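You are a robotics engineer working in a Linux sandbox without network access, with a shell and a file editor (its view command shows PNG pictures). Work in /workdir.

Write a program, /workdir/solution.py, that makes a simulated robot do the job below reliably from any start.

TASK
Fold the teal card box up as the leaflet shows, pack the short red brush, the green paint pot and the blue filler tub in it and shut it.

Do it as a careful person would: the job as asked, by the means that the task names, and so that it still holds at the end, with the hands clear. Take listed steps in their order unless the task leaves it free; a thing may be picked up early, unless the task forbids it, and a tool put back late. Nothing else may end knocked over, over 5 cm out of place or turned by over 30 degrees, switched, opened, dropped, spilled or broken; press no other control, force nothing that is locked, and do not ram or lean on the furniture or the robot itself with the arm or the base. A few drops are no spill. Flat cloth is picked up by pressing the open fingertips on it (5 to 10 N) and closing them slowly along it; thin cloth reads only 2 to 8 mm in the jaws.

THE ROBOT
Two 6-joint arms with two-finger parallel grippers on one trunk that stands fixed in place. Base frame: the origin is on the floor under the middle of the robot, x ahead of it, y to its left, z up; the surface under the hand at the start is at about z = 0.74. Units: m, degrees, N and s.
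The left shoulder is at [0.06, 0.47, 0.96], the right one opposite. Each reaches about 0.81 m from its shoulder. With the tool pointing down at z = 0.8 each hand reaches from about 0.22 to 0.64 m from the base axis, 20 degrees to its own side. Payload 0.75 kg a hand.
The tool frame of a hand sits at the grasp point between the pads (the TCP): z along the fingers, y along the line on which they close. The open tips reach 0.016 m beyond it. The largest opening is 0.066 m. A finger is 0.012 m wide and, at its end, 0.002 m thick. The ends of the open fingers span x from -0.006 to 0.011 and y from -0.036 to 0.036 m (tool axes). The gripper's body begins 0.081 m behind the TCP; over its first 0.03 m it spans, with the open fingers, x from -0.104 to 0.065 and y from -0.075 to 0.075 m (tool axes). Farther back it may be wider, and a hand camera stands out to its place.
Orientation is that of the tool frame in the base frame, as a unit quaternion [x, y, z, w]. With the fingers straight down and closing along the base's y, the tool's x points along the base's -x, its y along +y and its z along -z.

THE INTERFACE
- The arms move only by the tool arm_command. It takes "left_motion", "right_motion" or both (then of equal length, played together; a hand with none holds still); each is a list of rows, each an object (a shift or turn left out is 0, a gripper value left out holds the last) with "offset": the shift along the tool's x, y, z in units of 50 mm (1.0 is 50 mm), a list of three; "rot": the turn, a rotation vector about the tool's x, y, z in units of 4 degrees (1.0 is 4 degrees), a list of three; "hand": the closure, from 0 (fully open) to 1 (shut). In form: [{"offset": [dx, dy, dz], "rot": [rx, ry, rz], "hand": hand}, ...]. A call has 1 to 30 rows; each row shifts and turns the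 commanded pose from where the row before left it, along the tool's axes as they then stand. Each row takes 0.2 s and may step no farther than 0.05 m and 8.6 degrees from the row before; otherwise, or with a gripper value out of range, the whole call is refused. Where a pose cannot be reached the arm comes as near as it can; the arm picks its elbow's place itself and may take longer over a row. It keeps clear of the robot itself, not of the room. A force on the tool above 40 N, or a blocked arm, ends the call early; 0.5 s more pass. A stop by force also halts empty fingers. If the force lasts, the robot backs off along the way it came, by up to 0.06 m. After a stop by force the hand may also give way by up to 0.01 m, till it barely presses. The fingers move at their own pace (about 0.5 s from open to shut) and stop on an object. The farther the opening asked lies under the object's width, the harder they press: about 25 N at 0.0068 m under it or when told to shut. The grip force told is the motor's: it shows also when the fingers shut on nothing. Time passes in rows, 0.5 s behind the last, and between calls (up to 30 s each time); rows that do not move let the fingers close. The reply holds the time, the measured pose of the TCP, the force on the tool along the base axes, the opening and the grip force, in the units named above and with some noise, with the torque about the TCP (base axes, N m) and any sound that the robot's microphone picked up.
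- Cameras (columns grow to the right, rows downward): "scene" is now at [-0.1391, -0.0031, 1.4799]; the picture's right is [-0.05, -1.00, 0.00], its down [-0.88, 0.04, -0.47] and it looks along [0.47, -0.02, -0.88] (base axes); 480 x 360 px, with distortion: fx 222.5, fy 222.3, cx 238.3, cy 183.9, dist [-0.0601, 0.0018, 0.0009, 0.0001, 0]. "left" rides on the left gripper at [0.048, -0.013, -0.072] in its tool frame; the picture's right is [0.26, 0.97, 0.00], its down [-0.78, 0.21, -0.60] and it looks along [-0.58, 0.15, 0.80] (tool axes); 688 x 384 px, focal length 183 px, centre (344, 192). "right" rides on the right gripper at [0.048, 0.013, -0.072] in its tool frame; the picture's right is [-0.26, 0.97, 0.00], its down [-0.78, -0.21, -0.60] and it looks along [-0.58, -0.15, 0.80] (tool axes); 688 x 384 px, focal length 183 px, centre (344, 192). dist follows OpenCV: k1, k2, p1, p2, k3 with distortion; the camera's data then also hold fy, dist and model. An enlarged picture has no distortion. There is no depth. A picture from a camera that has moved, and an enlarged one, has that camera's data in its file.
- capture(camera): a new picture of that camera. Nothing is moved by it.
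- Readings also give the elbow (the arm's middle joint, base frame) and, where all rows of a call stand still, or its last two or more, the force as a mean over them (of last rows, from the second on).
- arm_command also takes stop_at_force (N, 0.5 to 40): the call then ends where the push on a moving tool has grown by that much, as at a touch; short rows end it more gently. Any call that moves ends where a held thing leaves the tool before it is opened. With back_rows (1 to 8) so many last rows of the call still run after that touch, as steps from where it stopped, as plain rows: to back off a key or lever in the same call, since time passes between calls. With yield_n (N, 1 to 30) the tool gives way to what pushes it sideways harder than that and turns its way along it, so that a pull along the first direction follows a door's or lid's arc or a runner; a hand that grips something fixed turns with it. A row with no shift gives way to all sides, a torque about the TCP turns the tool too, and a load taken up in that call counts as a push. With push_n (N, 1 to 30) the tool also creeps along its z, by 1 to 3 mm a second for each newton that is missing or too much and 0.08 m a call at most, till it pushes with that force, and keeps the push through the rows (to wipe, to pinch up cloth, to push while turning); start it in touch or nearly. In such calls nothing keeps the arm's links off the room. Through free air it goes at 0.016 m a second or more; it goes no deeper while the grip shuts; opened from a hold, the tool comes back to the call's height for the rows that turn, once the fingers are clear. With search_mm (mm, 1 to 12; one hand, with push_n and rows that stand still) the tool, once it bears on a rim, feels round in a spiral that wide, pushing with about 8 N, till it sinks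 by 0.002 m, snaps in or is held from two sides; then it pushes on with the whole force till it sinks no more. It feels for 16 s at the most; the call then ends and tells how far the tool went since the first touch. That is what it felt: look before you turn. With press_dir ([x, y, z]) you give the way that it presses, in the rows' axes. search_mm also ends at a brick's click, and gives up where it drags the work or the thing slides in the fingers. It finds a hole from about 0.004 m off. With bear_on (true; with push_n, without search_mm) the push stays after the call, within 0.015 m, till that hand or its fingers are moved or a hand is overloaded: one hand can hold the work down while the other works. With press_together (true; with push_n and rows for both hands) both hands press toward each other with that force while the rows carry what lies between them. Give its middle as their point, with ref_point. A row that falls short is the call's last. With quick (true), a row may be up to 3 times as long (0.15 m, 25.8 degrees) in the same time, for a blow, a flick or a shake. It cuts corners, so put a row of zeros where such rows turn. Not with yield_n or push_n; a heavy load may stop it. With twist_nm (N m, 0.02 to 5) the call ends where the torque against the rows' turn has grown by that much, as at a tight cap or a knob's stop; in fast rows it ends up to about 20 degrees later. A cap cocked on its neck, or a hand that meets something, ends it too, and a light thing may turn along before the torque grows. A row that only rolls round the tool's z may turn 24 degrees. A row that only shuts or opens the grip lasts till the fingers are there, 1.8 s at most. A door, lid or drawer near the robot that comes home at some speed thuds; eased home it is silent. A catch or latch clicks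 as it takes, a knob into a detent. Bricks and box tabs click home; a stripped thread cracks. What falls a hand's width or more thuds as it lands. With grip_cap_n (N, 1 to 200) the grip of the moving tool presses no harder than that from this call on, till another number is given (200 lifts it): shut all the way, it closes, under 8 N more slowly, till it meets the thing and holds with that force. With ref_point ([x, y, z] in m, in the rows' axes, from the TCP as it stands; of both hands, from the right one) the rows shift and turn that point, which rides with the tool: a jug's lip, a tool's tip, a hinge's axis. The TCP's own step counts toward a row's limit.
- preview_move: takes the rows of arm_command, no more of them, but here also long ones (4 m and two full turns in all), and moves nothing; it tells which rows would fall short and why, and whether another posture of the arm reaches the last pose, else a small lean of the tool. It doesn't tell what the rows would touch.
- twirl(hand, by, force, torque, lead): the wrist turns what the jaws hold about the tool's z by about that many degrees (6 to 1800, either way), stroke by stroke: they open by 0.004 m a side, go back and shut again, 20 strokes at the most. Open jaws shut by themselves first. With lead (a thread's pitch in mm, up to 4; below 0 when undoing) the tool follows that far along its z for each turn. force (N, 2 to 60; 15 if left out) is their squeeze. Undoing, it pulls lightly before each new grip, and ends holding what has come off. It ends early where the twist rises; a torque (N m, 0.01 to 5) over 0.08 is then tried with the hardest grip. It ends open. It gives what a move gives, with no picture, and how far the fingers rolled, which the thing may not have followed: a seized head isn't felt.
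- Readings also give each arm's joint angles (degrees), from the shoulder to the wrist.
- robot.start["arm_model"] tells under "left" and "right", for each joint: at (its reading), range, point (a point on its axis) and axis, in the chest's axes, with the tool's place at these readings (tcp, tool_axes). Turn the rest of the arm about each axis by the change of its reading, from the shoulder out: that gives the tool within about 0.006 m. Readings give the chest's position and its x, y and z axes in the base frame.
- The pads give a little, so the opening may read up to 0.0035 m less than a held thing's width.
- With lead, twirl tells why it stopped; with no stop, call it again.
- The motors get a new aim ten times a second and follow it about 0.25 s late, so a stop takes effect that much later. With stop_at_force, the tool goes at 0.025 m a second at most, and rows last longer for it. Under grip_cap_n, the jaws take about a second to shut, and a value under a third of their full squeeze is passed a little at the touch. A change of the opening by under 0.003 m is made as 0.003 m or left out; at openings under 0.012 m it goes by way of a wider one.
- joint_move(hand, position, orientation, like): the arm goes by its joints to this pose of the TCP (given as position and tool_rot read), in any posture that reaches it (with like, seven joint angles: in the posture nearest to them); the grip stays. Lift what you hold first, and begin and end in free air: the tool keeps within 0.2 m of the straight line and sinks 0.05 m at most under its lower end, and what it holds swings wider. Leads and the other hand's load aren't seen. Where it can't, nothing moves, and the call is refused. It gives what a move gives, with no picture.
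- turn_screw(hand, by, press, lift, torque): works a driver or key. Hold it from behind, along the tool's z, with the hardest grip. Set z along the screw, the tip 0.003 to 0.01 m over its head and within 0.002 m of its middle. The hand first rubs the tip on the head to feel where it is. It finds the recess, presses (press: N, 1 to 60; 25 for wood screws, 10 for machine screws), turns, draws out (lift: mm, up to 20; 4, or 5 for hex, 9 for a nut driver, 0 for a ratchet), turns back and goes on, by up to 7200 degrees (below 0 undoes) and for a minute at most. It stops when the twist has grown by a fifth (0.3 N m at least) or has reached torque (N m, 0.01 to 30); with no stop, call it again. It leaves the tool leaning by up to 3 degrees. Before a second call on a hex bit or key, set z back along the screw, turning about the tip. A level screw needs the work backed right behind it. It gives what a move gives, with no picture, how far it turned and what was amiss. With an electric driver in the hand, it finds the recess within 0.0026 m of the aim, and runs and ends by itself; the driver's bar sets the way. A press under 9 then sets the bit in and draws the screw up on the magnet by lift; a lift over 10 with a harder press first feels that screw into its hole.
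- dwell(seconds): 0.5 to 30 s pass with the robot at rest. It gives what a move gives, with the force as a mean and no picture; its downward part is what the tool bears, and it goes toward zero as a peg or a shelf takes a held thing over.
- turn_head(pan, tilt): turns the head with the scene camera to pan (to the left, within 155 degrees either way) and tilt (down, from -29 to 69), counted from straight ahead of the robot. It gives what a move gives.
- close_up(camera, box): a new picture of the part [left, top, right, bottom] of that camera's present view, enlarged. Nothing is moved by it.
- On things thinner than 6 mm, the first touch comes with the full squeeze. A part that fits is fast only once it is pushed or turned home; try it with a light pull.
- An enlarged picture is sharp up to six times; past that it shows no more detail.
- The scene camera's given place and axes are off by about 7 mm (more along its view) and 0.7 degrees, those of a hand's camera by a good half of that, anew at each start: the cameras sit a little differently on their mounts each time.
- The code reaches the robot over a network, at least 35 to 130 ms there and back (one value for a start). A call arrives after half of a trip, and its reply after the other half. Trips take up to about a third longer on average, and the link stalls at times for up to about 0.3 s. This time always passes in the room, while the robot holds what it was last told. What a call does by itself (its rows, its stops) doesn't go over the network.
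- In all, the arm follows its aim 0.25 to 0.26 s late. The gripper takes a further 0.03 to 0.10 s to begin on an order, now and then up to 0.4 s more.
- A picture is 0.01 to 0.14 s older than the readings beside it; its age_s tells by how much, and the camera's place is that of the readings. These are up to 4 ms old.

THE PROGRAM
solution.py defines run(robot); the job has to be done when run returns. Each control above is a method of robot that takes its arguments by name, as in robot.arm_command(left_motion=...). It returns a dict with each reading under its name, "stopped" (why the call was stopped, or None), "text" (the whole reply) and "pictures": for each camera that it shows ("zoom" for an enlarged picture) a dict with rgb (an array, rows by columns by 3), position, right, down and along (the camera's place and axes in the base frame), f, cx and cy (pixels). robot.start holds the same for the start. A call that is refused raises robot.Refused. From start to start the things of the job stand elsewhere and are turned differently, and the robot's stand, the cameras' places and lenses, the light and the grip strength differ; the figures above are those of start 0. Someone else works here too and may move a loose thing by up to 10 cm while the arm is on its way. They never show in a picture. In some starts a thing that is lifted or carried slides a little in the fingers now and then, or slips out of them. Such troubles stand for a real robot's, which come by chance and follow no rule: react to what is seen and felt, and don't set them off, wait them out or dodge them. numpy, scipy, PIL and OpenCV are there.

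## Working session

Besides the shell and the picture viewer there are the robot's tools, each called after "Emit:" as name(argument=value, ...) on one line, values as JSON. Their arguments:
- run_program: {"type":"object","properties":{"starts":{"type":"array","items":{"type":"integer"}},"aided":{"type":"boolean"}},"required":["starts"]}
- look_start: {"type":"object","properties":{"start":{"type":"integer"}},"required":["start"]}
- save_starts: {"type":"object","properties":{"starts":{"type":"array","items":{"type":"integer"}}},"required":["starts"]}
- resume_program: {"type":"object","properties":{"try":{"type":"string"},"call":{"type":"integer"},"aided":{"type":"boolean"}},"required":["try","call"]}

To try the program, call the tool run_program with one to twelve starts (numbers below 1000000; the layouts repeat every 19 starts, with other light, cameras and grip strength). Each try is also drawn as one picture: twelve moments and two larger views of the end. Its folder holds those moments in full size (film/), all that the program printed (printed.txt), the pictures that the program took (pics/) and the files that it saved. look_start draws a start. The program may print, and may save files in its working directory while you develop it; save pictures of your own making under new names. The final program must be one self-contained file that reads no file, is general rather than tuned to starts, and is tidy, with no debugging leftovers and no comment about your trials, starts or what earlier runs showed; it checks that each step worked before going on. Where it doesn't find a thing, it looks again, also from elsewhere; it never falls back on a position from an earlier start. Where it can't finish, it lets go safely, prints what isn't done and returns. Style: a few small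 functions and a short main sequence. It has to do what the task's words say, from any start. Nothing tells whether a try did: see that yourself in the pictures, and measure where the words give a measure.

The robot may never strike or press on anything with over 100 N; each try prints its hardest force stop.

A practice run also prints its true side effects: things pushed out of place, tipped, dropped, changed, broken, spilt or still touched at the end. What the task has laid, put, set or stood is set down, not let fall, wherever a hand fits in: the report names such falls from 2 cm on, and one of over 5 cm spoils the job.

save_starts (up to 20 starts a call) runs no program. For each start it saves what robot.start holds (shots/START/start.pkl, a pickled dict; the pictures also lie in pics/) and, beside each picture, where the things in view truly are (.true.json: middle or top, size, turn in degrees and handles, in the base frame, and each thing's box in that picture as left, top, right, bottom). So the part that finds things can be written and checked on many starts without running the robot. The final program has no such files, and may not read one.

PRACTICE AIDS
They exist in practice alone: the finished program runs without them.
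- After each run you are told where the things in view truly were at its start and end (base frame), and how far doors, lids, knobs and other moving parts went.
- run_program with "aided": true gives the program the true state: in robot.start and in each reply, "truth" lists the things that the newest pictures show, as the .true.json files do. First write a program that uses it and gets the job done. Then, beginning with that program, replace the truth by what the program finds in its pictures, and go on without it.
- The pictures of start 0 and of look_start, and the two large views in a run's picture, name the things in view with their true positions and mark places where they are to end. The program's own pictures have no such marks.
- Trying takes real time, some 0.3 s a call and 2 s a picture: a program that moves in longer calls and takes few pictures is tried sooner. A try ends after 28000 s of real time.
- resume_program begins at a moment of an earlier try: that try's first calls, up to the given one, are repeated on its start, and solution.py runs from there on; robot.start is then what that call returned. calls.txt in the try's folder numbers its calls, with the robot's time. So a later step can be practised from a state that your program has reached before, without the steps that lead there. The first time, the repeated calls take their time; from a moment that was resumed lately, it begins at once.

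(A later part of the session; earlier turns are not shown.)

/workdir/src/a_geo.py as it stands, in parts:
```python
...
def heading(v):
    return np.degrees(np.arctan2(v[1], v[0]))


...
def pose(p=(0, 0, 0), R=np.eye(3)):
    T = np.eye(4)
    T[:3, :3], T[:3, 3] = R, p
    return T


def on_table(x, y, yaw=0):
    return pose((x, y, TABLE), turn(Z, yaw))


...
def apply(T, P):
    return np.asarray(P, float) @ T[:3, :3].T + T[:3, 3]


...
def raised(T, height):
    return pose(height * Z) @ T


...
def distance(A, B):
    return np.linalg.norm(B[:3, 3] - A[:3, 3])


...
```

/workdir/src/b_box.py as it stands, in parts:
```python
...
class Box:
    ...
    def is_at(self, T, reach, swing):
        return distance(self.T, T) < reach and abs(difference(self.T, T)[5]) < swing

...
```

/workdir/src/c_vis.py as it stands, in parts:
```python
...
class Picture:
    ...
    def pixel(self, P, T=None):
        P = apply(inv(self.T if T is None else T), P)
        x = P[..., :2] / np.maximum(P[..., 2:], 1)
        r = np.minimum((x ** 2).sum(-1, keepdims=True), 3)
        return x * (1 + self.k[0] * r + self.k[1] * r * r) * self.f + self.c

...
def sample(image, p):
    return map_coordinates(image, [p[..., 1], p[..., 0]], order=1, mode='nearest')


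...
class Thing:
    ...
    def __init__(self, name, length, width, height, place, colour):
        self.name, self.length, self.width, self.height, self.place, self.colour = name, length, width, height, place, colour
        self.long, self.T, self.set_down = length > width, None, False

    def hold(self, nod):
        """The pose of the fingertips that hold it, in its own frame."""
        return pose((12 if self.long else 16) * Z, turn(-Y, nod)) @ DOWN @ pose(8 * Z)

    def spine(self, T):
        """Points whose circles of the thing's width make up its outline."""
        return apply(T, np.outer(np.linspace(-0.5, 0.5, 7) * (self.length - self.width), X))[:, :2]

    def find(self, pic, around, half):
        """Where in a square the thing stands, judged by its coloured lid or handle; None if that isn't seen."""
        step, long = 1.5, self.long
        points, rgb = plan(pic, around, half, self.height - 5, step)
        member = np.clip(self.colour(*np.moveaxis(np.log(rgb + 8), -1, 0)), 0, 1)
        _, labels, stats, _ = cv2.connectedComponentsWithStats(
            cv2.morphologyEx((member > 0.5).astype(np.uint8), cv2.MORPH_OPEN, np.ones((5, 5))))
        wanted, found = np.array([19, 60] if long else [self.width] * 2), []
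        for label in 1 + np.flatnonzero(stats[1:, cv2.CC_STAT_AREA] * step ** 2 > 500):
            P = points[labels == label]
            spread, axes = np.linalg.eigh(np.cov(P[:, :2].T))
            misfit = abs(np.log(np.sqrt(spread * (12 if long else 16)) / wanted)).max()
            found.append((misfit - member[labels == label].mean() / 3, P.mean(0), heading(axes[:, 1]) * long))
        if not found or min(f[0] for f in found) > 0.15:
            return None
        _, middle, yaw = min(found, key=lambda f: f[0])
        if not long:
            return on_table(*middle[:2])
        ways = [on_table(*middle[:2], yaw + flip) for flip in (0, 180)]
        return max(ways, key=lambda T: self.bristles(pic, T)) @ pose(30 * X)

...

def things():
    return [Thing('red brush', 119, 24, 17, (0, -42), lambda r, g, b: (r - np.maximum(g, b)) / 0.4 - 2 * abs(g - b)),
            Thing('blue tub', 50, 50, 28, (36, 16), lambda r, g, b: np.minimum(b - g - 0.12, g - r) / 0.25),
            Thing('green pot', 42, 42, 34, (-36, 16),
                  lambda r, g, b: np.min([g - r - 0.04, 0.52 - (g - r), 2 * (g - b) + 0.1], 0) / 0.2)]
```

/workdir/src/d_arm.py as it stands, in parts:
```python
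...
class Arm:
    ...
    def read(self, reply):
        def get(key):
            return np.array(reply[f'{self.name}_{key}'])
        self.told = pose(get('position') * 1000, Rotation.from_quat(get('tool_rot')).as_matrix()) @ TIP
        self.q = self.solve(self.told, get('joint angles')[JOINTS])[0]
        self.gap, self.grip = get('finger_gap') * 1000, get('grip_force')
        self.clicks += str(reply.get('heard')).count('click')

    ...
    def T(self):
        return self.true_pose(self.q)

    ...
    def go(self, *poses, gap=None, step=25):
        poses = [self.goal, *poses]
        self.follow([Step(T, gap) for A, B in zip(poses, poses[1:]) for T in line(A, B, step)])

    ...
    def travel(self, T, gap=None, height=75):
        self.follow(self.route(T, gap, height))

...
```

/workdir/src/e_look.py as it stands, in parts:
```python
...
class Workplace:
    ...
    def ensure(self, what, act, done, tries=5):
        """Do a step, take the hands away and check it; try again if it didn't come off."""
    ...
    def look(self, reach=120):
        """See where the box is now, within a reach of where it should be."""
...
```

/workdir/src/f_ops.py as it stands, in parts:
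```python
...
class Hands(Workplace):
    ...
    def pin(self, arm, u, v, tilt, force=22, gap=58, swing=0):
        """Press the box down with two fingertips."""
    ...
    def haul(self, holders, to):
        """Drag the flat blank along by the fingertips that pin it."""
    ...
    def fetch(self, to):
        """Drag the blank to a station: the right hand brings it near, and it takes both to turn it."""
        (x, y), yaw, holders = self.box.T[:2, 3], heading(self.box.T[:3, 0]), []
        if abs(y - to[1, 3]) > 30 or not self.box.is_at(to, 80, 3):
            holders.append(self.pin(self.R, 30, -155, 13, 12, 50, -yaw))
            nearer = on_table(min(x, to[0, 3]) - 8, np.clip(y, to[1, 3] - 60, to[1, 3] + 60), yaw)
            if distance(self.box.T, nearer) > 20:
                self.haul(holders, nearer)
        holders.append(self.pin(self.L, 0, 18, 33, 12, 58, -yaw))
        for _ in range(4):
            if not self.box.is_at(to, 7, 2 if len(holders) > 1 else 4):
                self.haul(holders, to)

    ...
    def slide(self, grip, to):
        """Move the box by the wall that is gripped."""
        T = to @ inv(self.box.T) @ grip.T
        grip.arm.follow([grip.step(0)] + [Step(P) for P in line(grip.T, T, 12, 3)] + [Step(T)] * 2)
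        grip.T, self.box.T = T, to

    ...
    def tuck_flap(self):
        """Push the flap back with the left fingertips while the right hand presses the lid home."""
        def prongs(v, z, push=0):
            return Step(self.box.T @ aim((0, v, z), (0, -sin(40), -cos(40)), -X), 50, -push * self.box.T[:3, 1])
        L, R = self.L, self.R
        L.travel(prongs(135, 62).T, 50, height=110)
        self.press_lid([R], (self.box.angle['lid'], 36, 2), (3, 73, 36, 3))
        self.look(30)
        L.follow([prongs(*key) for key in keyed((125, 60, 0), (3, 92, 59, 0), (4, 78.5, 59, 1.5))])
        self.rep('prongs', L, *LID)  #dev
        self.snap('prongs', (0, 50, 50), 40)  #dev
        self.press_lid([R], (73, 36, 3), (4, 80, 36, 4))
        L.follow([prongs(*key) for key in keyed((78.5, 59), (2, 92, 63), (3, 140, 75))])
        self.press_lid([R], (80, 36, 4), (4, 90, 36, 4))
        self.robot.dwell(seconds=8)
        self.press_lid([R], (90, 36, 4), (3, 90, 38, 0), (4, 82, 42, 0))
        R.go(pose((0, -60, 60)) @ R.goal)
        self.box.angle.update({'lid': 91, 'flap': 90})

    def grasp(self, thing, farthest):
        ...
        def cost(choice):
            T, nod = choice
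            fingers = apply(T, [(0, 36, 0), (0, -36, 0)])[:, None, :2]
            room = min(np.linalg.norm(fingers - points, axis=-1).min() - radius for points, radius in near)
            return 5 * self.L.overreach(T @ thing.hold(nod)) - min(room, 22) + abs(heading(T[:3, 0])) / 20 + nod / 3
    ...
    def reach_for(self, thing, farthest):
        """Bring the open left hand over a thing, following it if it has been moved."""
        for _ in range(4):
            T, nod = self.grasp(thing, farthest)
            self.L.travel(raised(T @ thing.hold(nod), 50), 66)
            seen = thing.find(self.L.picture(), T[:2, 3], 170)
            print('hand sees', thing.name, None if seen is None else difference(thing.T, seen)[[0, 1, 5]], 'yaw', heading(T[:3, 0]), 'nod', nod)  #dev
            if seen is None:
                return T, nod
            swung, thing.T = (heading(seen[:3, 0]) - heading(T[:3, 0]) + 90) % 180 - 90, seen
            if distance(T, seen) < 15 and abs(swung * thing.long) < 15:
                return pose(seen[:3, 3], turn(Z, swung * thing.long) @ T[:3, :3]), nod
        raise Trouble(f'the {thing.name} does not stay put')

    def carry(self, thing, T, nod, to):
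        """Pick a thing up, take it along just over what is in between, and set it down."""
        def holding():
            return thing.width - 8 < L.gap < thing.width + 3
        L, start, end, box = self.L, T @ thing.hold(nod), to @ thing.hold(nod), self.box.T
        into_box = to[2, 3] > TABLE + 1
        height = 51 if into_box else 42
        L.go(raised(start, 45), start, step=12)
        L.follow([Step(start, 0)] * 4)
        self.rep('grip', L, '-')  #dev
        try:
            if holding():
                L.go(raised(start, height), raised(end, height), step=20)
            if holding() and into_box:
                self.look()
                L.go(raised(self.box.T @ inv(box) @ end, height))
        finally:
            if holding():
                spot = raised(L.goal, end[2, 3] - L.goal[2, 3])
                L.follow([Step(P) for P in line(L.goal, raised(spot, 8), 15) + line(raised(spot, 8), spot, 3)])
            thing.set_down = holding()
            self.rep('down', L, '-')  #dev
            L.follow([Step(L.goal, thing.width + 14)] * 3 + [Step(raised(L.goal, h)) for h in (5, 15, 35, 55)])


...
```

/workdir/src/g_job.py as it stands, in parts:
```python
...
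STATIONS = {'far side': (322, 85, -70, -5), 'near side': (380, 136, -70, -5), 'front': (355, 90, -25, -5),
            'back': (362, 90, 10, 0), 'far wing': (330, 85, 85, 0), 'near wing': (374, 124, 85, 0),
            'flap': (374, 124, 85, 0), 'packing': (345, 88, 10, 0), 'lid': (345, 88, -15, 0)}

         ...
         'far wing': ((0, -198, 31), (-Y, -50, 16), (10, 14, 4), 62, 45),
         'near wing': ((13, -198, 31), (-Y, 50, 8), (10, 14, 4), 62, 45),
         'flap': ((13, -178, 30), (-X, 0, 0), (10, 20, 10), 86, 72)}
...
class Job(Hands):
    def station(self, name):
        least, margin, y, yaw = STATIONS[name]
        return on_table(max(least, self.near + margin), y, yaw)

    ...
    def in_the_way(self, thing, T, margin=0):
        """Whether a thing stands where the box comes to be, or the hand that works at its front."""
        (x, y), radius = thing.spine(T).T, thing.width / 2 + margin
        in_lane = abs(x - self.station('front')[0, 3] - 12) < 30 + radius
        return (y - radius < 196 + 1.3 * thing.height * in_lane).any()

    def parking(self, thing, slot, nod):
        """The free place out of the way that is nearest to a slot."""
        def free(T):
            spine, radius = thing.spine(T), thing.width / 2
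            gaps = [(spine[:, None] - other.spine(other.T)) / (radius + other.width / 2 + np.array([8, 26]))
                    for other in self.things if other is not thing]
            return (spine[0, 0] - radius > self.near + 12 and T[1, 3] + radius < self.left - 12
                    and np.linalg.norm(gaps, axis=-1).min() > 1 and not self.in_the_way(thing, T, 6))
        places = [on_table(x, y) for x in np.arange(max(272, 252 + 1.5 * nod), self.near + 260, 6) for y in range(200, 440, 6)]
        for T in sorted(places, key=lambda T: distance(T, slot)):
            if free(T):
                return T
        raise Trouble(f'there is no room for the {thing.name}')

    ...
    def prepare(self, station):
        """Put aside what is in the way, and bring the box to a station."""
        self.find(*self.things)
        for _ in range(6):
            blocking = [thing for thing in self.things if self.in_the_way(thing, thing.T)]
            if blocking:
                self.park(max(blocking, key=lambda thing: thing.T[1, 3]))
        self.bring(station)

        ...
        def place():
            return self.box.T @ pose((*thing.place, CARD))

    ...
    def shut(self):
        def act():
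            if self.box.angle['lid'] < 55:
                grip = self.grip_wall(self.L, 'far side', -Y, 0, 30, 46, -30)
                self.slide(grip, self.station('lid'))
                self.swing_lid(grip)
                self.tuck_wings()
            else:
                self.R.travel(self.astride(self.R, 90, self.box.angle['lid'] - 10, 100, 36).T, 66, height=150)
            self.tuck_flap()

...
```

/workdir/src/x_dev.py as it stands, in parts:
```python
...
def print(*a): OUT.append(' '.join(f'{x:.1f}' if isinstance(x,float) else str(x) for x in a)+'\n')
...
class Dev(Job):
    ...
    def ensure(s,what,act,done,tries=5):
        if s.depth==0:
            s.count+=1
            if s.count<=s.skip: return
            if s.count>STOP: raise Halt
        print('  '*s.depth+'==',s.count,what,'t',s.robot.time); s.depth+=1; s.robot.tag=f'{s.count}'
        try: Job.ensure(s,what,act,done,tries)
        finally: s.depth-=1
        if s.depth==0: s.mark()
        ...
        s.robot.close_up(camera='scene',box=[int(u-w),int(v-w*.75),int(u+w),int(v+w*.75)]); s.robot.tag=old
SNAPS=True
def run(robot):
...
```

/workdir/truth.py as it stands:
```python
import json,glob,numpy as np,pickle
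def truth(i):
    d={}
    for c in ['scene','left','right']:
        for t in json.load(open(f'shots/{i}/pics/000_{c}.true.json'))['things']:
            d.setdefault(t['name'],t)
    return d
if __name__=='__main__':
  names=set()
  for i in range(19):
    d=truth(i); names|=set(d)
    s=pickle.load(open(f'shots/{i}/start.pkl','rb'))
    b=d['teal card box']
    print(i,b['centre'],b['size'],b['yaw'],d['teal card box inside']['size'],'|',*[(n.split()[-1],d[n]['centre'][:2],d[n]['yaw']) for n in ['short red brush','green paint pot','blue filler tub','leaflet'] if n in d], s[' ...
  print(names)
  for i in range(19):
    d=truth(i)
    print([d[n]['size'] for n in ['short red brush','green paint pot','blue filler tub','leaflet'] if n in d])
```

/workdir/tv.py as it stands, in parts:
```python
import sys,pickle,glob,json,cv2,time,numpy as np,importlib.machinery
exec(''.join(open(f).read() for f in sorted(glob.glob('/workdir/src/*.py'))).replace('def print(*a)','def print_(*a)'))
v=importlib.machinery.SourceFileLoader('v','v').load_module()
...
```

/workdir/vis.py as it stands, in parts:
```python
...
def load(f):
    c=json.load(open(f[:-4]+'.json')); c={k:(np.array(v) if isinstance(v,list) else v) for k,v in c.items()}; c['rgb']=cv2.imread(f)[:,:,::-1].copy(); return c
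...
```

```bash
cd /workdir && python3 - <<'E'
def sub(p,*pairs):
    s=open(p).read()
    for a,b in pairs:
        assert s.count(a)==1,(s.count(a),a); s=s.replace(a,b)
    open(p,'w').write(s)
s=open('src/c_vis.py').read(); i=s.index("        return max(ways, key=lambda T: self.bristles"); j=s.index("def things():")
s=s[:i]+'''        return max(ways, key=lambda T: self.ferrule(pic, T)) @ pose(27 * X)

    @staticmethod
    def ferrule(pic, T):
        """How clearly a grey strip beyond the handle's end stands out from what lies on both its sides."""
        blueness = np.log((pic.rgb[..., 2] + 8) / (pic.rgb[..., 0] + 8))
        middle, *sides = (sample(blueness, pic.pixel(apply(T, [(x, y, 11) for x in range(38, 54, 2)]))) for y in (0, -24, 24))
        return abs(middle - sides).min(0) @ (abs(middle) < 0.4)


'''+s[j:]
s=s.replace("self.long, self.T, self.set_down = length > width, None, False","self.long, self.opening, self.T, self.set_down = length > width, min(width + 22, 66), None, False")
open('src/c_vis.py','w').write(s)
s=open('src/f_ops.py').read(); i=s.index("        (x, y), yaw, holders = self.box.T[:2, 3]"); j=s.index("        holders.append(self.pin(self.L, 0, 18")
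s=s[:i]+'''        yaw, holders = heading(self.box.T[:3, 0]), []
        if abs(self.box.T[1, 3] - to[1, 3]) > 25 or not self.box.is_at(to, 80, 3):
            holders.append(self.pin(self.R, 30, -150, 0, 11, 50, 180 - yaw))
            nearer = on_table(to[0, 3] + max(0, -3 * (yaw + 8)), to[1, 3], yaw)
            if distance(self.box.T, nearer) > 15:
                self.haul(holders, nearer)
'''+s[j:]
open('src/f_ops.py','w').write(s)
sub('src/f_ops.py',
("self.pin(self.L, 0, 18, 33, 12, 58, -yaw)","self.pin(self.L, 0, 10, 33, 12, 58, -yaw)"),
("fingers = apply(T, [(0, 36, 0), (0, -36, 0)])[:, None, :2]","fingers = apply(T, np.outer((-1, 1), Y) * (thing.opening / 2 + 3))[:, None, :2]"),
("self.L.travel(raised(T @ thing.hold(nod), 50), 66)","self.L.travel(raised(T @ pose(-1.5 * nod * thing.long * X) @ thing.hold(nod), 55), 66)"),
("L.go(raised(start, 45), start, step=12)","L.go(raised(start, 45), start, gap=thing.opening, step=12)"),
("R.go(pose((0, -60, 60)) @ R.goal)","R.go(pose((-30, -50, 60)) @ R.goal)"))
sub('src/g_job.py',
("'far wing': (330, 85, 85, 0), 'near wing': (374, 124, 85, 0),","'far wing': (330, 85, 85, 0), 'near wing': (374, 122, 95, 0),"),
("'flap': (374, 124, 85, 0),","'flap': (374, 122, 95, 0),"),
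("'lid': (345, 88, -15, 0)","'lid': (335, 88, -10, -14)"),
("'near wing': ((13, -198, 31)","'near wing': ((10, -196, 31)"),
("key=lambda thing: thing.T[1, 3]))","key=lambda thing: (max(thing.T[1, 3], 150), -thing.place[0])))"),
("                self.slide(grip, self.station('lid'))\n","                self.slide(grip, self.station('lid'))\n                self.look(30)\n"))
E
./mk 99; export OMP_NUM_THREADS=1; for n in 1 3 5 9 17 4 8 16; do echo $n; done | xargs -P2 -I{} sh -c './dry.py {} > /tmp/dry{}.txt 2>&1'; cat /tmp/dry{1,3,5,9,17,4,8,16}.txt | cut -c1-170
```

```text
##### 1
  !! left go:576/carry:1146/carry:87 thing=-0blue tub q [48. 68. 41. -9. 34. 13.]
  !! left carry:1147/carry:87 thing=-0blue tub q [48. 68. 41. -9. 34. 13.]
 time 869
##### 3
  !! left carry:1158/carry:87 J5=13 q [ 37.  16. 142. -66.  13. 101.]
  !! left carry:1161/carry:87 J5=13 q [ 37.   4. 141. -34.  21.  67.]
  !! left go:576/carry:1151/carry:87 reach=7 q [58. 63. 33. -2. 82. 58.]
  !! left go:576/carry:1154/carry:87 reach=7 q [58. 63. 33. -2. 82. 58.]
  !! left carry:1158/carry:87 reach=8 q [58. 66. 36. -2. 76. 58.]
  !! left carry:1161/carry:87 reach=6 q [58. 62. 33. -2. 83. 58.]
  !! left clear_hands:699/pack:1331 reach=1 q [ 12. -16. 130.   0.  67.  12.]
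 time 848
##### 5
 time 865
##### 9
 time 865
##### 17
  !! right clear_hands:699/bearings:78/get_ready:1251 reach=5 q [ 12. -16. 130.   0.  67.  12.]
== 3 folding the far side up t 109.0
  !! right go:576/sweep:954 leaflet=10[ 517. -193. 1005.] q [ 34.  37.  84.  27.  67. -61.]
== 8 folding the back ears in t 388.7
  !! right travel:589/fold_ear:971 leaflet=6[ 535. -150.  973.] q [ 42.  50.  70.  17.  55. -57.]
== 9 folding the far wing up t 455.3
  !! right go:576/sweep:954 leaflet=7[ 517. -223. 1005.] q [ 30.  35.  88.  24.  63. -70.]
  !! right clear_hands:699/fold:1271 leaflet=13[ 523. -248.  994.] q [ 12. -16. 130.   0.  67.  12.]
  !! left go:576/carry:1146/carry:87 thing=3green pot q [ 35.  28. 114.   0.  38.  35.]
 time 829
##### 4
  !! left go:576/carry:1146/carry:87 thing=-0green pot q [ 35.  19. 133.   0.  28.   7.]
 time 829
##### 8
  !! left go:576/carry:1146/carry:87 thing=-5blue tub q [ 22.  32. 108.  18.  32. -63.]
 time 849
##### 16
 time 865
```

```bash
cd /workdir && export OMP_NUM_THREADS=1; for n in 1 8; do echo $n; done | xargs -P2 -I{} sh -c './dry.py {} -c > /tmp/dry{}.txt 2>&1'; cat /tmp/dry{1,8}.txt | cut -c1-170; python3 -c "
from truth import truth
for n in (1,8,4):
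    t=truth(n); print(n,[(k[:9],t[k]['centre'][:2],t[k]['yaw']) for k in ('short red brush','green paint pot','blue filler tub')])"
```

```text
##### 1
edges 246.0 299.0
   carry green pot [549. -44.] -40.0 nod 38 -> [309. 260.]
  !! left go:576/carry:1146/carry:87 thing=-0blue tub q [48. 68. 41. -9. 34. 13.]
  !! left carry:1147/carry:87 thing=-0blue tub q [48. 68. 41. -9. 34. 13.]
   carry red brush [428.  90.] 43.0 nod 9.6 -> [398. 260.]
   carry blue tub [458. -15.] -20.0 nod 15.8 -> [491.6 260. ]
   carry red brush [398. 260.] 0.0 nod 3.6 -> [345. -32.]
   carry blue tub [491.6 260. ] 0.0 nod 20.0 -> [381.  26.]
   carry green pot [309. 260.] 0.0 nod 0.0 -> [309.  26.]
 time 869
##### 8
edges 246.0 449.0
   carry green pot [550. 143.] 0.0 nod 20.0 -> [282. 266.]
   carry blue tub [322. 141.] 0.0 nod 15.8 -> [497.6 278. ]
   carry red brush [446. 276.] -70.0 nod 13.2 -> [345. -32.]
  !! left go:576/carry:1146/carry:87 thing=-5blue tub q [ 22.  32. 108.  18.  32. -63.]
   carry blue tub [497.6 278. ] 0.0 nod 20.0 -> [381.  26.]
   carry green pot [282. 266.] 0.0 nod 0.0 -> [309.  26.]
 time 849
1 [('short red', [0.428, 0.09], -137.0), ('green pai', [0.549, -0.044], 83.0), ('blue fill', [0.458, -0.015], -176.0)]
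8 [('short red', [0.446, 0.276], 110.0), ('green pai', [0.55, 0.143], -6.0), ('blue fill', [0.322, 0.141], 46.0)]
4 [('short red', [0.298, 0.301], -28.0), ('green pai', [0.284, 0.169], 60.0), ('blue fill', [0.436, 0.267], -103.0)]
```

```bash
cd /workdir && cat > sub.py <<'E'
def sub(p,*pairs):
    p='/workdir/src/'+p+'.py'; s=open(p).read()
    for a,b in pairs:
        assert s.count(a)==1,(s.count(a),a); s=s.replace(a,b)
    open(p,'w').write(s)
def cut(p,a,b,new):
    p='/workdir/src/'+p+'.py'; s=open(p).read(); assert s.count(a)==1,a; i=s.index(a); j=s.index(b,i); open(p,'w').write(s[:i]+new+s[j:])
E
python3 - <<'E'
from sub import *
sub('c_vis',("    def find(self, pic, around, half):",'''    def low_parts(self, T, nod=0):
        """Where the open fingers come down beside it and, with a hand that leans far, the hand's camera."""
        return apply(T, [(x, s * (self.opening / 2 + 3), 0) for s in (-1, 1) for x in (0, -90 * (nod > 30))])[:, None, :2]

    def find(self, pic, around, half):'''))
sub('f_ops',("            fingers = apply(T, np.outer((-1, 1), Y) * (thing.opening / 2 + 3))[:, None, :2]\n",""),
("np.linalg.norm(fingers - points, axis=-1)","np.linalg.norm(thing.low_parts(T, nod) - points, axis=-1)"))
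cut('g_job',"            spine, radius = thing.spine(T), thing.width / 2\n","        places = [on_table",'''            spine, radius, others = thing.spine(T), thing.width / 2, [other for other in self.things if other is not thing]
            gaps = [(spine[:, None] - other.spine(other.T)) / (radius + other.width / 2 + np.array([8, 26])) for other in others]
            gaps += [(spine - other.low_parts(other.T)) / (radius + 18) for other in others if other.long]
            return (spine[0, 0] - radius > self.near + 12 and T[1, 3] + radius < self.left - 12
                    and min(np.linalg.norm(gap, axis=-1).min() for gap in gaps) > 1 and not self.in_the_way(thing, T, 6))
''')
sub('x_dev',("try: Job.ensure(s,what,act,done,tries)","try: Job.ensure(s,what,act,done,min(tries,TRIES))"),("SNAPS=True","SNAPS=True; TRIES=2"))
E
./mk 99; export OMP_NUM_THREADS=1; for n in 1 8 4 17 18 6; do echo $n; done | xargs -P2 -I{} sh -c './dry.py {} > /tmp/dry{}.txt 2>&1'; cat /tmp/dry{1,8,4,17,18,6}.txt | cut -c1-170
```

```text
##### 1
  !! left go:580/carry:1149/carry:87 thing=5blue tub q [ 44.  69.  38.  17.  37. -27.]
  !! left carry:1150/carry:87 thing=5blue tub q [ 44.  69.  38.  17.  37. -27.]
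  !! left go:580/carry:1154/carry:87 J5=11 q [ 60.  13. 144. -87.  32. 140.]
 time 869
##### 8
 time 850
##### 4
 time 829
##### 17
  !! right clear_hands:703/bearings:78/get_ready:1254 reach=5 q [ 12. -16. 130.   0.  67.  12.]
== 3 folding the far side up t 109.0
  !! right go:580/sweep:958 leaflet=10[ 517. -193. 1005.] q [ 34.  37.  84.  27.  67. -61.]
== 8 folding the back ears in t 388.7
  !! right travel:593/fold_ear:975 leaflet=6[ 535. -150.  973.] q [ 42.  50.  70.  17.  55. -57.]
== 9 folding the far wing up t 455.3
  !! right go:580/sweep:958 leaflet=7[ 517. -223. 1005.] q [ 30.  35.  88.  24.  63. -70.]
  !! right clear_hands:703/fold:1274 leaflet=13[ 523. -248.  994.] q [ 12. -16. 130.   0.  67.  12.]
  !! left go:580/carry:1149/carry:87 thing=3green pot q [ 35.  28. 114.   0.  38.  35.]
 time 829
##### 18
  !! left carry:1164/carry:87 thing=1green pot q [ 22.  24. 108. -10.  34.  30.]
  !! left go:580/carry:1149/carry:87 thing=-0green pot q [ 23.  30. 112. -22.  21.  42.]
 time 837
##### 6
 time 862
```

Emit:
run_program(starts=[0,6], aided=true)

```text
start 0: the program ran to its end; ended at 285 s after 156 calls; force stops 0; side effects: kit box is still touched; picture: runs/047_start0/film.png
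truly, at the start (base frame, m): teal card box middle [0.324, -0.05, 0.741], turned -160.0 degrees; short red brush middle [0.38, 0.311, 0.748], turned -38.0 degrees; teal card box inside top [0.325, -0.051, 0.743], turned -160.0 degrees; green paint pot middle [0.413, 0.16, 0.757], turned 0.0 degrees; blue filler tub middle [0.491, 0.271, 0.754], turned 42.0 degrees; teal card box left front ear middle [0.388, 0.093, 0.742], turned to -0.0 degrees (shut 90.0, open 0.0); teal card box inner wall middle [0.269, 0.101, 0.742], turned to -0.0 degrees (shut 90.0, open 0.0); teal card box wall top middle [0.278, 0.077, 0.742], turned to -0.0 degrees (shut 90.0, open 0.0); teal card box right side middle [0.222, -0.087, 0.741], turned to 0.0 degrees (shut 90.0, open 0.0); leaflet middle [0.644, 0.089, 0.873], turned -90.0 degrees; teal card box front wall middle [0.287, 0.053, 0.742], turned to 0.0 degrees (shut 90.0, open 0.0); teal card box back wall middle [0.362, -0.152, 0.741], turned to 0.0 degrees (shut 90.0, open 0.0); teal card box right front ear middle [0.183, 0.018, 0.742], turned to 0.0 degrees (shut 90.0, open 0.0); teal card box right back ear middle [0.259, -0.189, 0.741], turned to 0.0 degrees (shut 90.0, open 0.0); teal card box left side middle [0.427, -0.012, 0.741], turned to 0.0 degrees (shut 90.0, open 0.0); teal card box left back ear middle [0.464, -0.114, 0.742], turned to 0.0 degrees (shut 90.0, open 0.0)
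truly, at the end (base frame, m): teal card box middle [0.372, -0.079, 0.741], turned 175.0 degrees; short red brush middle [0.38, 0.311, 0.748], turned -38.0 degrees; teal card box inside top [0.372, -0.081, 0.743], turned 175.0 degrees; green paint pot middle [0.276, 0.257, 0.757], turned 0.0 degrees; blue filler tub middle [0.491, 0.271, 0.754], turned 42.0 degrees; teal card box right side middle [0.264, -0.069, 0.742], turned to 0.4 degrees (shut 90.0, open 0.0); teal card box front wall middle [0.382, 0.03, 0.742], turned to 0.3 degrees (shut 90.0, open 0.0); teal card box wall top middle [0.384, 0.055, 0.742], turned to -0.0 degrees (shut 90.0, open 0.0); teal card box left side middle [0.457, -0.087, 0.764], turned to 94.5 degrees (shut 90.0, open 0.0); teal card box left front ear middle [0.485, 0.015, 0.765], turned to -41.7 degrees (shut 90.0, open 0.0); teal card box inner wall middle [0.387, 0.081, 0.742], turned to -0.0 degrees (shut 90.0, open 0.0); teal card box right back ear middle [0.254, -0.178, 0.742], turned to 0.1 degrees (shut 90.0, open 0.0); teal card box right front ear middle [0.274, 0.042, 0.742], turned to 0.2 degrees (shut 90.0, open 0.0); teal card box back wall middle [0.362, -0.188, 0.741], turned to 0.0 degrees (shut 90.0, open 0.0); teal card box left back ear middle [0.464, -0.19, 0.765], turned to -41.7 degrees (shut 90.0, open 0.0); teal card box right lid wing middle [0.254, -0.286, 0.742], turned to 0.5 degrees (shut 90.0, open 0.0)
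truly, parts that move: teal card box left front ear turns from 90 (shut) to 0 (open) degrees: -0 at the start, -74.6 to 0.3 on the way, -41.7 at the end; teal card box inner wall turns from 90 (shut) to 0 (open) degrees: -0 at the start, -0 to -0 on the way, -0 at the end; teal card box wall top turns from 90 (shut) to 0 (open) degrees: -0 at the start, -0 to -0 on the way, -0 at the end; teal card box right side turns from 90 (shut) to 0 (open) degrees: 0 at the start, 0 to 0.4 on the way, 0.4 at the end; teal card box front wall turns from 90 (shut) to 0 (open) degrees: 0 at the start, 0 to 0.7 on the way, 0.3 at the end; teal card box back wall turns from 90 (shut) to 0 (open) degrees: 0 at the start, -0.1 to 0.2 on the way, 0 at the end; teal card box right front ear turns from 90 (shut) to 0 (open) degrees: 0 at the start, 0 to 0.3 on the way, 0.2 at the end; teal card box right back ear turns from 90 (shut) to 0 (open) degrees: 0 at the start, 0 to 0.1 on the way, 0.1 at the end

start 6: the program ran to its end; ended at 283 s after 152 calls; force stops 0; side effects: kit box is still touched; picture: runs/047_start6/film.png
truly, at the start (base frame, m): teal card box middle [0.381, -0.209, 0.741], turned -172.0 degrees; short red brush middle [0.418, 0.025, 0.748], turned -34.0 degrees; teal card box inside top [0.382, -0.21, 0.743], turned -172.0 degrees; green paint pot middle [0.315, 0.193, 0.757], turned 33.0 degrees; blue filler tub middle [0.469, 0.218, 0.754], turned -37.0 degrees; teal card box front wall middle [0.366, -0.1, 0.741], turned to -0.0 degrees (shut 90.0, open 0.0); teal card box wall top middle [0.363, -0.075, 0.741], turned to -0.0 degrees (shut 90.0, open 0.0); teal card box right front ear middle [0.258, -0.113, 0.741], turned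 to -0.0 degrees (shut 90.0, open 0.0); teal card box inner wall middle [0.359, -0.05, 0.741], turned to 0.0 degrees (shut 90.0, open 0.0); teal card box right side middle [0.273, -0.224, 0.741], turned to 0.0 degrees (shut 90.0, open 0.0); teal card box left front ear middle [0.474, -0.083, 0.741], turned to -0.0 degrees (shut 90.0, open 0.0); teal card box left side middle [0.489, -0.194, 0.741], turned to 0.0 degrees (shut 90.0, open 0.0); teal card box back wall middle [0.396, -0.317, 0.741], turned to -0.0 degrees (shut 90.0, open 0.0); teal card box right back ear middle [0.288, -0.331, 0.741], turned to 0.0 degrees (shut 90.0, open 0.0); teal card box left back ear middle [0.504, -0.301, 0.741], turned to 0.0 degrees (shut 90.0, open 0.0); teal card box lid middle [0.411, -0.42, 0.741], turned to 0.0 degrees (shut 90.0, open 0.0)
truly, at the end (base frame, m): teal card box middle [0.376, -0.076, 0.741], turned 174.0 degrees; short red brush middle [0.391, 0.26, 0.748], turned -1.0 degrees; teal card box inside top [0.376, -0.078, 0.743], turned 174.0 degrees; green paint pot middle [0.292, 0.262, 0.757], turned 33.0 degrees; blue filler tub middle [0.469, 0.218, 0.754], turned -37.0 degrees; teal card box right side middle [0.267, -0.064, 0.742], turned to 0.7 degrees (shut 90.0, open 0.0); teal card box front wall middle [0.387, 0.033, 0.742], turned to 0.2 degrees (shut 90.0, open 0.0); teal card box wall top middle [0.39, 0.059, 0.742], turned to 0.0 degrees (shut 90.0, open 0.0); teal card box left side middle [0.46, -0.085, 0.764], turned to 94.4 degrees (shut 90.0, open 0.0); teal card box left front ear middle [0.49, 0.017, 0.765], turned to -41.7 degrees (shut 90.0, open 0.0); teal card box inner wall middle [0.393, 0.084, 0.742], turned to -0.0 degrees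 (shut 90.0, open 0.0); teal card box right back ear middle [0.256, -0.172, 0.742], turned to 0.3 degrees (shut 90.0, open 0.0); teal card box right front ear middle [0.279, 0.047, 0.742], turned to 0.3 degrees (shut 90.0, open 0.0); teal card box back wall middle [0.364, -0.185, 0.741], turned to -0.0 degrees (shut 90.0, open 0.0); teal card box left back ear middle [0.466, -0.188, 0.765], turned to -41.7 degrees (shut 90.0, open 0.0); teal card box right lid wing middle [0.254, -0.28, 0.742], turned to 0.5 degrees (shut 90.0, open 0.0)
truly, parts that move: teal card box front wall turns from 90 (shut) to 0 (open) degrees: -0 at the start, -0 to 0.3 on the way, 0.2 at the end; teal card box wall top turns from 90 (shut) to 0 (open) degrees: -0 at the start, -0 to -0 on the way, 0 at the end; teal card box right front ear turns from 90 (shut) to 0 (open) degrees: -0 at the start, -0 to 0.3 on the way, 0.3 at the end; teal card box inner wall turns from 90 (shut) to 0 (open) degrees: 0 at the start, 0 to 0 on the way, -0 at the end; teal card box right side turns from 90 (shut) to 0 (open) degrees: 0 at the start, 0 to 0.7 on the way, 0.7 at the end; teal card box left front ear turns from 90 (shut) to 0 (open) degrees: -0 at the start, -74.8 to 0.2 on the way, -41.7 at the end; teal card box left side turns from 90 (shut) to 0 (open) degrees: 0 at the start, 0 to 159.5 on the way, 94.4 at the end; teal card box back wall turns from 90 (shut) to 0 (open) degrees: -0 at the start, -0.1 to 0.2 on the way, -0 at the end
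```

```bash
cd /workdir; ./o 047_start0 | grep -v "view\|error\|mount" | cut -c1-170
```

```text
correction [-12.3  -5.   -4.   -0.4   0.7  -0.1] edges 237.0 455.0
== 1 locating the hands t 6.1
== 2 laying the blank ready t 32.2
  == 2 putting the green pot aside t 32.2
hand sees green pot [-2.9  1.1  0. ] yaw 0.0 nod 7.9
[30] . grip box [324.3 -49.8   0.2] [ 0.1  0.1 20.1]  | gap 40.9 err [-0.2  0.5 -0.3] F [-2.  2.  2.]
[32] . down box [324.3 -49.8   0.2] [ 0.1  0.2 20.1]  | gap 40.9 err [0.6 0.1 0.2] F [-2.  0. -3.]
[39] . pinned box [324.3 -49.8  -0. ] [ 0.1  0.1 20.1]  | gap 49.9 err [-1.1  0.2  0.4] F [-4. -1. -4.]
[41] . hauled box [323.3 -75.    0.5] [ 0.2  0.  19.1]  | gap 49.9 err [-0.7 -3.3  0.8] F [-1. -0. -9.]
[44] . pinned box [323.3 -75.1  -0.1] [ 0.   0.  19.1]  | gap 58.1 err [-0.8 -1.2  1. ] F [-0.  2. -8.]
[46] look err [ 0.  -0.4 -0. ] moved [-7.8 -9.5 16. ]
[46] . hauled box [311.1 -85.8   0.1] [ 0.1 -0.  11.5]  | gap 57.8 err [-10.5  -0.9   0.8] F [ 2. -0. -7.]
[48] . hauled box [321.1 -80.1   0. ] [ 0.  -0.   5.8]  | gap 57.1 err [-3.5  1.9  0.4] F [ 2. -3. -7.]
laying the blank ready: the right hand cannot reach [ 300. -211.  743.]
[56] . pinned box [321.  -79.9   0.1] [0.  0.  5.8]  | gap 49.9 err [-0.6  1.6  0.5] F [-6. -5. -1.]
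[59] . pinned box [321.  -79.9   0. ] [0.  0.  5.8]  | gap 58.5 err [-2.9 -1.4  1. ] F [-1.  5. -6.]
[61] . hauled box [319.6 -79.1   0.1] [0.  0.  4.5]  | gap 58.0 err [-3.4  0.9  0.9] F [  1.  -3. -10.]
[63] . hauled box [320.  -78.9   0.1] [0.  0.  3.8]  | gap 57.6 err [-3.3  2.5  0.5] F [ 2. -5. -8.]
[65] . hauled box [320.7 -79.    0. ] [0.1 0.1 2.7]  | gap 57.4 err [-1.4  3.7  0.6] F [ 3. -8. -8.]
[67] . hauled box [320.9 -78.8   0. ] [0.1 0.1 2.1]  | gap 57.2 err [-0.1  4.6  0.3] F [ 3. -7. -8.]
== 3 folding the far side up t 163.0
[103] . pinned box [321.8 -79.6   0.3] [0.1 0.  1.7]  | gap 49.9 err [-1.   0.5  0.4] F [-2. -3. -7.]
[106] . pinned box [321.8 -79.6   0.1] [0.  0.  1.7]  | gap 57.8 err [-1.3 -1.6  1.2] F [-1.  4. -6.]
[108] . hauled box [318.5 -77.3   0.1] [ 0.   0.  -0.7]  | gap 57.6 err [-3.3 -0.1  1.3] F [  4.  -7. -18.]
[110] . hauled box [319.8 -77.3   0.1] [ 0.   0.  -1.8]  | gap 57.2 err [-2.  -0.   1.2] F [  1.  -2. -10.]
[112] . hauled box [319.2 -76.6   0.1] [ 0.   0.  -2.5]  | gap 57.2 err [-2.3  0.7  1.2] F [  3.  -5. -15.]
[114] . hauled box [319.4 -76.9   0.1] [ 0.   0.  -2.7]  | gap 57.2 err [-2.4  0.7  1.2] F [  1.  -0. -10.]
[120] . pinned box [321.2 -78.6   0.1] [ 0.  0. -3.]  | gap 57.8 err [-0.4 -2.1  0.6] F [ -3.   6. -14.]
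[123] . touch box [321.1 -78.6   0.1] [ 0.   0.  -3.1] fS=1 | gap 65.3 err [-2.7  0.5  0.7] F [-19.  -6.   6.]
[124] . up box [320.7 -78.5   0.1] [ 0.1  0.  -3.4] fS=35 | gap 64.6 err [-2.3 -0.2  1.4] F [-15.  -3.  -3.]
[126] . off box [320.7 -78.5   0.1] [ 0.   0.  -3.4] fS=13 | gap 62.3 err [-0.3 -2.6  1.1] F [-0. -0.  1.]
[128] . under box [320.6 -78.4   0.1] [ 0.  -0.  -3.4] fS=16 | gap 60.5 err [-0.5 -1.2  2.3] F [-9. -3.  2.]
[130] . top 136/146 box [320.5 -78.4   0.1] [ 0.1  0.1 -3.4] fS=139 | gap 25.0 err [-0.7 -0.8  4.8] F [-2.  2. -8.]
[131] . top 141 box [320.5 -78.4   0.1] [ 0.1  0.2 -3.4] fS=144 | gap 24.1 err [ 1.7 -0.4  7. ] F [ -2.   3. -13.]
[132] . top 143 box [320.6 -78.4   0. ] [ 0.   0.1 -3.4] fS=147 | gap 23.8 err [ 2.4 -0.3  8.5] F [ -1.   4. -15.]
[133] . top 146 box [320.6 -78.4   0. ] [ 0.   0.1 -3.4] fS=149 | gap 23.6 err [ 2.3 -0.4  8.8] F [  1.   5. -18.]
[139] measured fS=96(95) fF=-43(-42) fB=-45(-42) at [323.5 -72.3] -3.8
== 4 folding the near side up t 254.2
[145] . pinned box [320.9 -79.9   0.1] [ 0.1  0.  -3.5]  | gap 58.0 err [ 1.1 -1.9  1.4] F [-3.  5. -8.]
[147] . hauled box [370.9 -78.6   0.1] [ 0.   0.1 -5. ]  | gap 58.3 err [-2.3 -1.9  1.9] F [ 2. -3. -9.]
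[153] . pinned box [372.1 -79.5   0. ] [ 0.1  0.1 -5.2]  | gap 57.8 err [ 1.  -1.9  2.4] F [ -1.   1. -19.]
TEXT 155 right hand out of reach, approached as far as the arm can: row 5 (row 5: the arm would meet the robot's body; short by 0.004 m and 0.0 degrees)
folding the near side up: a move fell short: out of reach
TEXT 156 right hand out of reach, approached as far as the arm can: row 1 (row 1: the arm would meet the robot's body; short by 0.004 m and 0.0 degrees)
de')
    ~~~~~~~~^^^^^^^^^^^^^
  File "solution.py", line 1274, in fold
    self.ensure(f'folding the {name} up', act, lambda: self.inspect(*family(name)) >= least)
    ~~~~~~~~~~~^^^^^^^^^^^^^^^^^^^^^^^^^^^^^^^^^^^^^^^^^^^^^^^^^^^^^^^^^^^^^^^^^^^^^^^^^^^^^
  File "solution.py", line 1437, in ensure
    try: Job.ensure(s,what,act,done,min(tries,TRIES))
         ~~~~~~~~~~^^^^^^^^^^^^^^^^^^^^^^^^^^^^^^^^^^
  File "solution.py", line 715, in ensure
    self.clear_hands()
    ~~~~~~~~~~~~~~~~^^
  File "solution.py", line 702, in clear_hands
    play({arm: arm.way_out() for arm in away if arm.goal[2, 3] < TABLE + 45 or self.box.angle['lid'] > 20})
    ~~~~^^^^^^^^^^^^^^^^^^^^^^^^^^^^^^^^^^^^^^^^^^^^^^^^^^^^^^^^^^^^^^^^^^^^^^^^^^^^^^^^^^^^^^^^^^^^^^^^^^^
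  File "solution.py", line 686, in play
    raise Trouble(f'a move fell short: {stop}')
<run_path>.Trouble: a move fell short: out of reach

end t 284.7 calls 156
```

```bash
cd /workdir && ./o 047_start6 | grep -v "view\|error\|mount" | cut -c1-170 | head -52; python3 - <<'E'
import pickle,numpy as np
for r in '047_start0','046_start0':
  st,log=pickle.load(open(f'runs/{r}/log.pkl','rb'))
  for n,f,k,d in log:
    if (38<=n<=66) and f=='arm_command' and (len(k)>1 or n<45): print(n,[d.get(x) for x in ('left_position','left_contact_force','right_position','right_contact_force')])
E
```

```text
correction [  0.8 -11.9  -2.8  -0.8  -0.1  -0.1] edges 258.0 353.0
== 1 locating the hands t 6.0
== 2 laying the blank ready t 33.3
  == 2 putting the green pot aside t 33.3
hand sees green pot [-4.1 -0.9  0. ] yaw 0.0 nod 0.0
[30] . grip box [ 381.3 -208.8   -0.4] [0. 0. 8.]  | gap 40.2 err [-0.5 -0.8  0.3] F [ 0.  1. -1.]
[32] . down box [ 381.2 -208.9   -0.4] [0. 0. 8.]  | gap 40.2 err [0.8 0.7 0.6] F [-0.  0. -2.]
  == 2 putting the red brush aside t 48.4
hand sees red brush [-0.8  1.  -0.4] yaw -32.5 nod 10.0
[39] . grip box [ 381.3 -208.9   -0.4] [0.  0.  7.9]  | gap 16.8 err [ 0.4  4.6 -3.4] F [ 0. -1.  2.]
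[41] . down box [ 381.2 -208.9   -0.4] [-0. -0.  8.]  | gap 16.8 err [1.1 0.5 0.5] F [ 1. -1. -2.]
[48] . pinned box [ 381.2 -208.8   -0. ] [0.1 0.1 8. ]  | gap 49.8 err [0.7 1.5 0.5] F [-3. -1. -6.]
[50] look err [-0.4  0.5 -0. ] moved [ -3.2 -14.4   3.6]
[50] . hauled box [327.9 -89.4   0.5] [ 0.1  0.  11.6]  | gap 49.8 err [-0.2  1.2  0.5] F [ -1.  -1. -10.]
[53] . pinned box [327.9 -89.4  -0. ] [ 0.1 -0.1 11.6]  | gap 57.8 err [-2.1 -1.5  0.5] F [-1.  4. -6.]
[55] . hauled box [329.7 -79.1   0.1] [ 0.1 -0.   5.2]  | gap 57.6 err [-2.5  0.7 -0.2] F [  2.  -3. -12.]
[57] . hauled box [331.4 -76.5   0.1] [0.1 0.  2.9]  | gap 57.4 err [ 0.7  4.3 -0.6] F [  2.  -4. -10.]
[59] . hauled box [332.2 -76.4   0.1] [0.1 0.  2. ]  | gap 57.0 err [ 4.1  6.3 -0.5] F [  3.  -7. -10.]
laying the blank ready: the right hand cannot reach [ 305. -199.  743.]
[67] . pinned box [332.4 -76.3   0.4] [0.1 0.1 1.8]  | gap 49.8 err [-0.4  1.5  0.5] F [-2. -2. -7.]
[70] . pinned box [332.4 -76.3   0.1] [ 0.  -0.   1.8]  | gap 58.0 err [-1.8 -2.4  0.1] F [-2.  7. -7.]
[72] . hauled box [331.  -74.2   0.1] [ 0.1 -0.   0.2]  | gap 57.6 err [-2.5  2.  -0.3] F [  4.  -7. -13.]
[74] . hauled box [332.7 -76.9   0.1] [ 0.1 -0.  -2. ]  | gap 57.6 err [ 0.4  1.3 -0.1] F [  1.  -1. -10.]
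[76] . hauled box [330.7 -74.8   0.1] [ 0.1 -0.  -3.4]  | gap 57.8 err [-0.2  2.7 -0.1] F [  3.  -5. -11.]
== 3 folding the far side up t 181.5
[111] . pinned box [331.  -75.5   0.1] [ 0.1  0.  -3.5]  | gap 57.8 err [-1.3 -2.4  1.4] F [ -2.   4. -16.]
[114] . touch box [331.  -75.4   0.1] [ 0.1  0.  -3.5] fS=0 | gap 64.4 err [-2.4  1.9  0.4] F [-16.  -3.  -2.]
[115] . up box [330.4 -76.1   0.1] [ 0.1  0.1 -4.1] fS=4 | gap 62.0 err [-41.9  16.4 -10.1] F [3. 2. 2.]
[117] . off box [330.5 -76.1   0.1] [ 0.1  0.1 -4.1] fS=4 | gap 62.0 err [-0.9 -1.6  0.1] F [ 1.  2. -0.]
[119] . under box [330.5 -76.1   0.2] [ 0.1  0.  -4.1] fS=5 | gap 60.2 err [ 1.5 -0.2  1.2] F [-12.  -6.   5.]
[121] . top 136/146 box [329.9 -76.    0. ] [ 0.1  0.  -4.4] fS=139 | gap 25.6 err [-0.4  0.7  4. ] F [-4. -0. -4.]
[122] . top 140 box [329.9 -76.1  -0. ] [ 0.2  0.1 -4.4] fS=143 | gap 25.0 err [2.9 1.4 6.8] F [ -1.   3. -12.]
[123] . top 143 box [330.  -76.    0.1] [ 0.1  0.1 -4.4] fS=146 | gap 24.8 err [3.3 1.7 8.9] F [ -0.   4. -14.]
[124] . top 145 box [329.9 -75.9   0.1] [ 0.1  0.1 -4.4] fS=148 | gap 24.6 err [3.6 1.7 9.8] F [  1.   6. -18.]
[130] measured fS=97(95) fF=-44(-42) fB=-44(-42) at [341.8 -70. ] -4.0
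== 4 folding the near side up t 240.8
[136] . pinned box [329.8 -74.8   0.1] [ 0.1  0.1 -4.4]  | gap 58.0 err [-1.1 -2.9  1.9] F [-2.  4. -7.]
[138] . hauled box [375.5 -75.8   0.1] [ 0.1  0.1 -6.2]  | gap 58.4 err [-0.8  0.8  1.8] F [ 1. -2. -8.]
[144] . pinned box [376.  -76.2   0.1] [ 0.1  0.1 -6.4]  | gap 58.0 err [ 0.2 -1.6  2.3] F [ -2.   3. -17.]
[147] . touch box [376.  -76.1   0.1] [ 0.1  0.1 -6.4] nS=0 | gap 64.6 err [-3.3 -3.5 -3.1] F [16.  4. -5.]
[148] . up box [375.7 -75.7   0.1] [ 0.   0.1 -6.1] nS=1 | gap 61.6 err [ 40.8 -16.6  -0.1] F [-3. -4.  8.]
[150] look err [-2.8  1.   0.5] moved [-2.6  0.   0.6]
[150] . off box [375.7 -75.7   0. ] [ 0.1  0.1 -6.1] nS=1 | gap 61.6 err [-1.7 -1.  -0.1] F [-2. -4.  6.]
TEXT 151 right hand out of reach, approached as far as the arm can: row 4 (row 4: the arm would meet the robot's body; short by 0.004 m and 0.0 degrees)
folding the near side up: a move fell short: out of reach
TEXT 152 right hand out of reach, approached as far as the arm can: row 2 (row 2: the arm would meet the robot's body; short by 0.004 m and 0.0 degrees)
de')
    ~~~~~~~~^^^^^^^^^^^^^
  File "solution.py", line 1274, in fold
    self.ensure(f'folding the {name} up', act, lambda: self.inspect(*family(name)) >= least)
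    ~~~~~~~~~~~^^^^^^^^^^^^^^^^^^^^^^^^^^^^^^^^^^^^^^^^^^^^^^^^^^^^^^^^^^^^^^^^^^^^^^^^^^^^^
  File "solution.py", line 1437, in ensure
39 [[0.3052, 0.4132, 0.9461], [0.6, -0.5, -5.2], [0.4013, -0.1782, 0.7596], [-2.2, -2.3, 16.0]]
40 [[0.3054, 0.413, 0.9465], [1.4, -2.0, -3.2], [0.3978, -0.2085, 0.7598], [1.1, 1.2, 4.4]]
42 [[0.3089, -0.0626, 0.808], [-3.9, 6.8, 3.3], [0.3978, -0.2085, 0.7598], [2.1, 2.7, 4.9]]
44 [[0.3117, -0.0672, 0.7565], [-1.3, 4.7, 14.9], [0.3979, -0.2086, 0.7597], [2.8, 2.5, 5.2]]
45 [[0.3057, -0.0683, 0.7542], [-6.6, 6.5, 15.2], [0.3352, -0.2318, 0.7599], [6.6, -0.4, 6.1]]
47 [[0.3278, -0.0583, 0.753], [-9.4, 11.9, 19.7], [0.3011, -0.2187, 0.7596], [4.7, 1.3, 5.4]]
49 [[0.3482, -0.0404, 0.789], [10.3, -13.4, -5.0], [0.3006, -0.2154, 0.8043], [0.1, -0.2, -6.2]]
50 [[0.3434, 0.3615, 0.9532], [8.1, -3.6, 1.2], [0.322, -0.336, 0.9187], [6.2, 5.0, -2.3]]
51 [[0.3041, 0.4143, 0.944], [6.6, -1.6, 1.0], [0.3007, -0.4233, 0.9429], [6.3, 2.7, 1.1]]
60 [[0.31, -0.0654, 0.7555], [-6.0, 6.2, 17.5], [0.3327, -0.2266, 0.7596], [1.0, 0.4, 3.0]]
62 [[0.3128, -0.0607, 0.7545], [-5.5, 7.6, 19.4], [0.3089, -0.2245, 0.7596], [3.6, 1.9, 6.3]]
64 [[0.3175, -0.0572, 0.7541], [-2.6, 4.2, 17.5], [0.2876, -0.2199, 0.7598], [4.0, 4.3, 3.2]]
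66 [[0.3204, -0.054, 0.7534], [-3.8, 8.2, 19.0], [0.2668, -0.212, 0.7599], [1.8, 0.6, 2.4]]
38 [[0.3022, 0.4079, 0.9457], [0.6, -0.4, -4.0], [0.4057, -0.1819, 0.7622], [0.0, 0.2, 16.7]]
39 [[0.3127, -0.0308, 0.8114], [-3.4, 2.3, 3.7], [0.4056, -0.1819, 0.7622], [-0.6, -0.1, 16.6]]
41 [[0.3161, -0.0342, 0.7565], [0.2, 1.3, 12.0], [0.4058, -0.1819, 0.7621], [0.1, 0.6, 15.9]]
42 [[0.3186, -0.0582, 0.7539], [-6.5, 7.0, 14.8], [0.3377, -0.2372, 0.7623], [4.7, -0.3, 6.4]]
44 [[0.3333, -0.0504, 0.7532], [-3.6, 5.0, 15.8], [0.3098, -0.2313, 0.7627], [4.1, -1.0, 5.2]]
46 [[0.3302, -0.0521, 0.7527], [-5.0, 6.7, 15.4], [0.2905, -0.2291, 0.7627], [0.8, -3.0, 5.4]]
48 [[0.3352, -0.0506, 0.7525], [-1.2, 2.0, 16.0], [0.2841, -0.2243, 0.7628], [2.9, -0.7, 7.4]]
50 [[0.3514, -0.0383, 0.7917], [12.3, -15.0, -5.1], [0.2735, -0.2286, 0.8027], [3.8, 3.0, -4.5]]
51 [[0.3527, 0.3364, 0.9557], [4.8, -2.2, -0.6], [0.3028, -0.4217, 0.9452], [-1.1, 0.6, -3.6]]
52 [[0.302, 0.4111, 0.9455], [7.0, -2.9, 2.1], [0.303, -0.4217, 0.9454], [0.5, 1.0, -3.2]]
```

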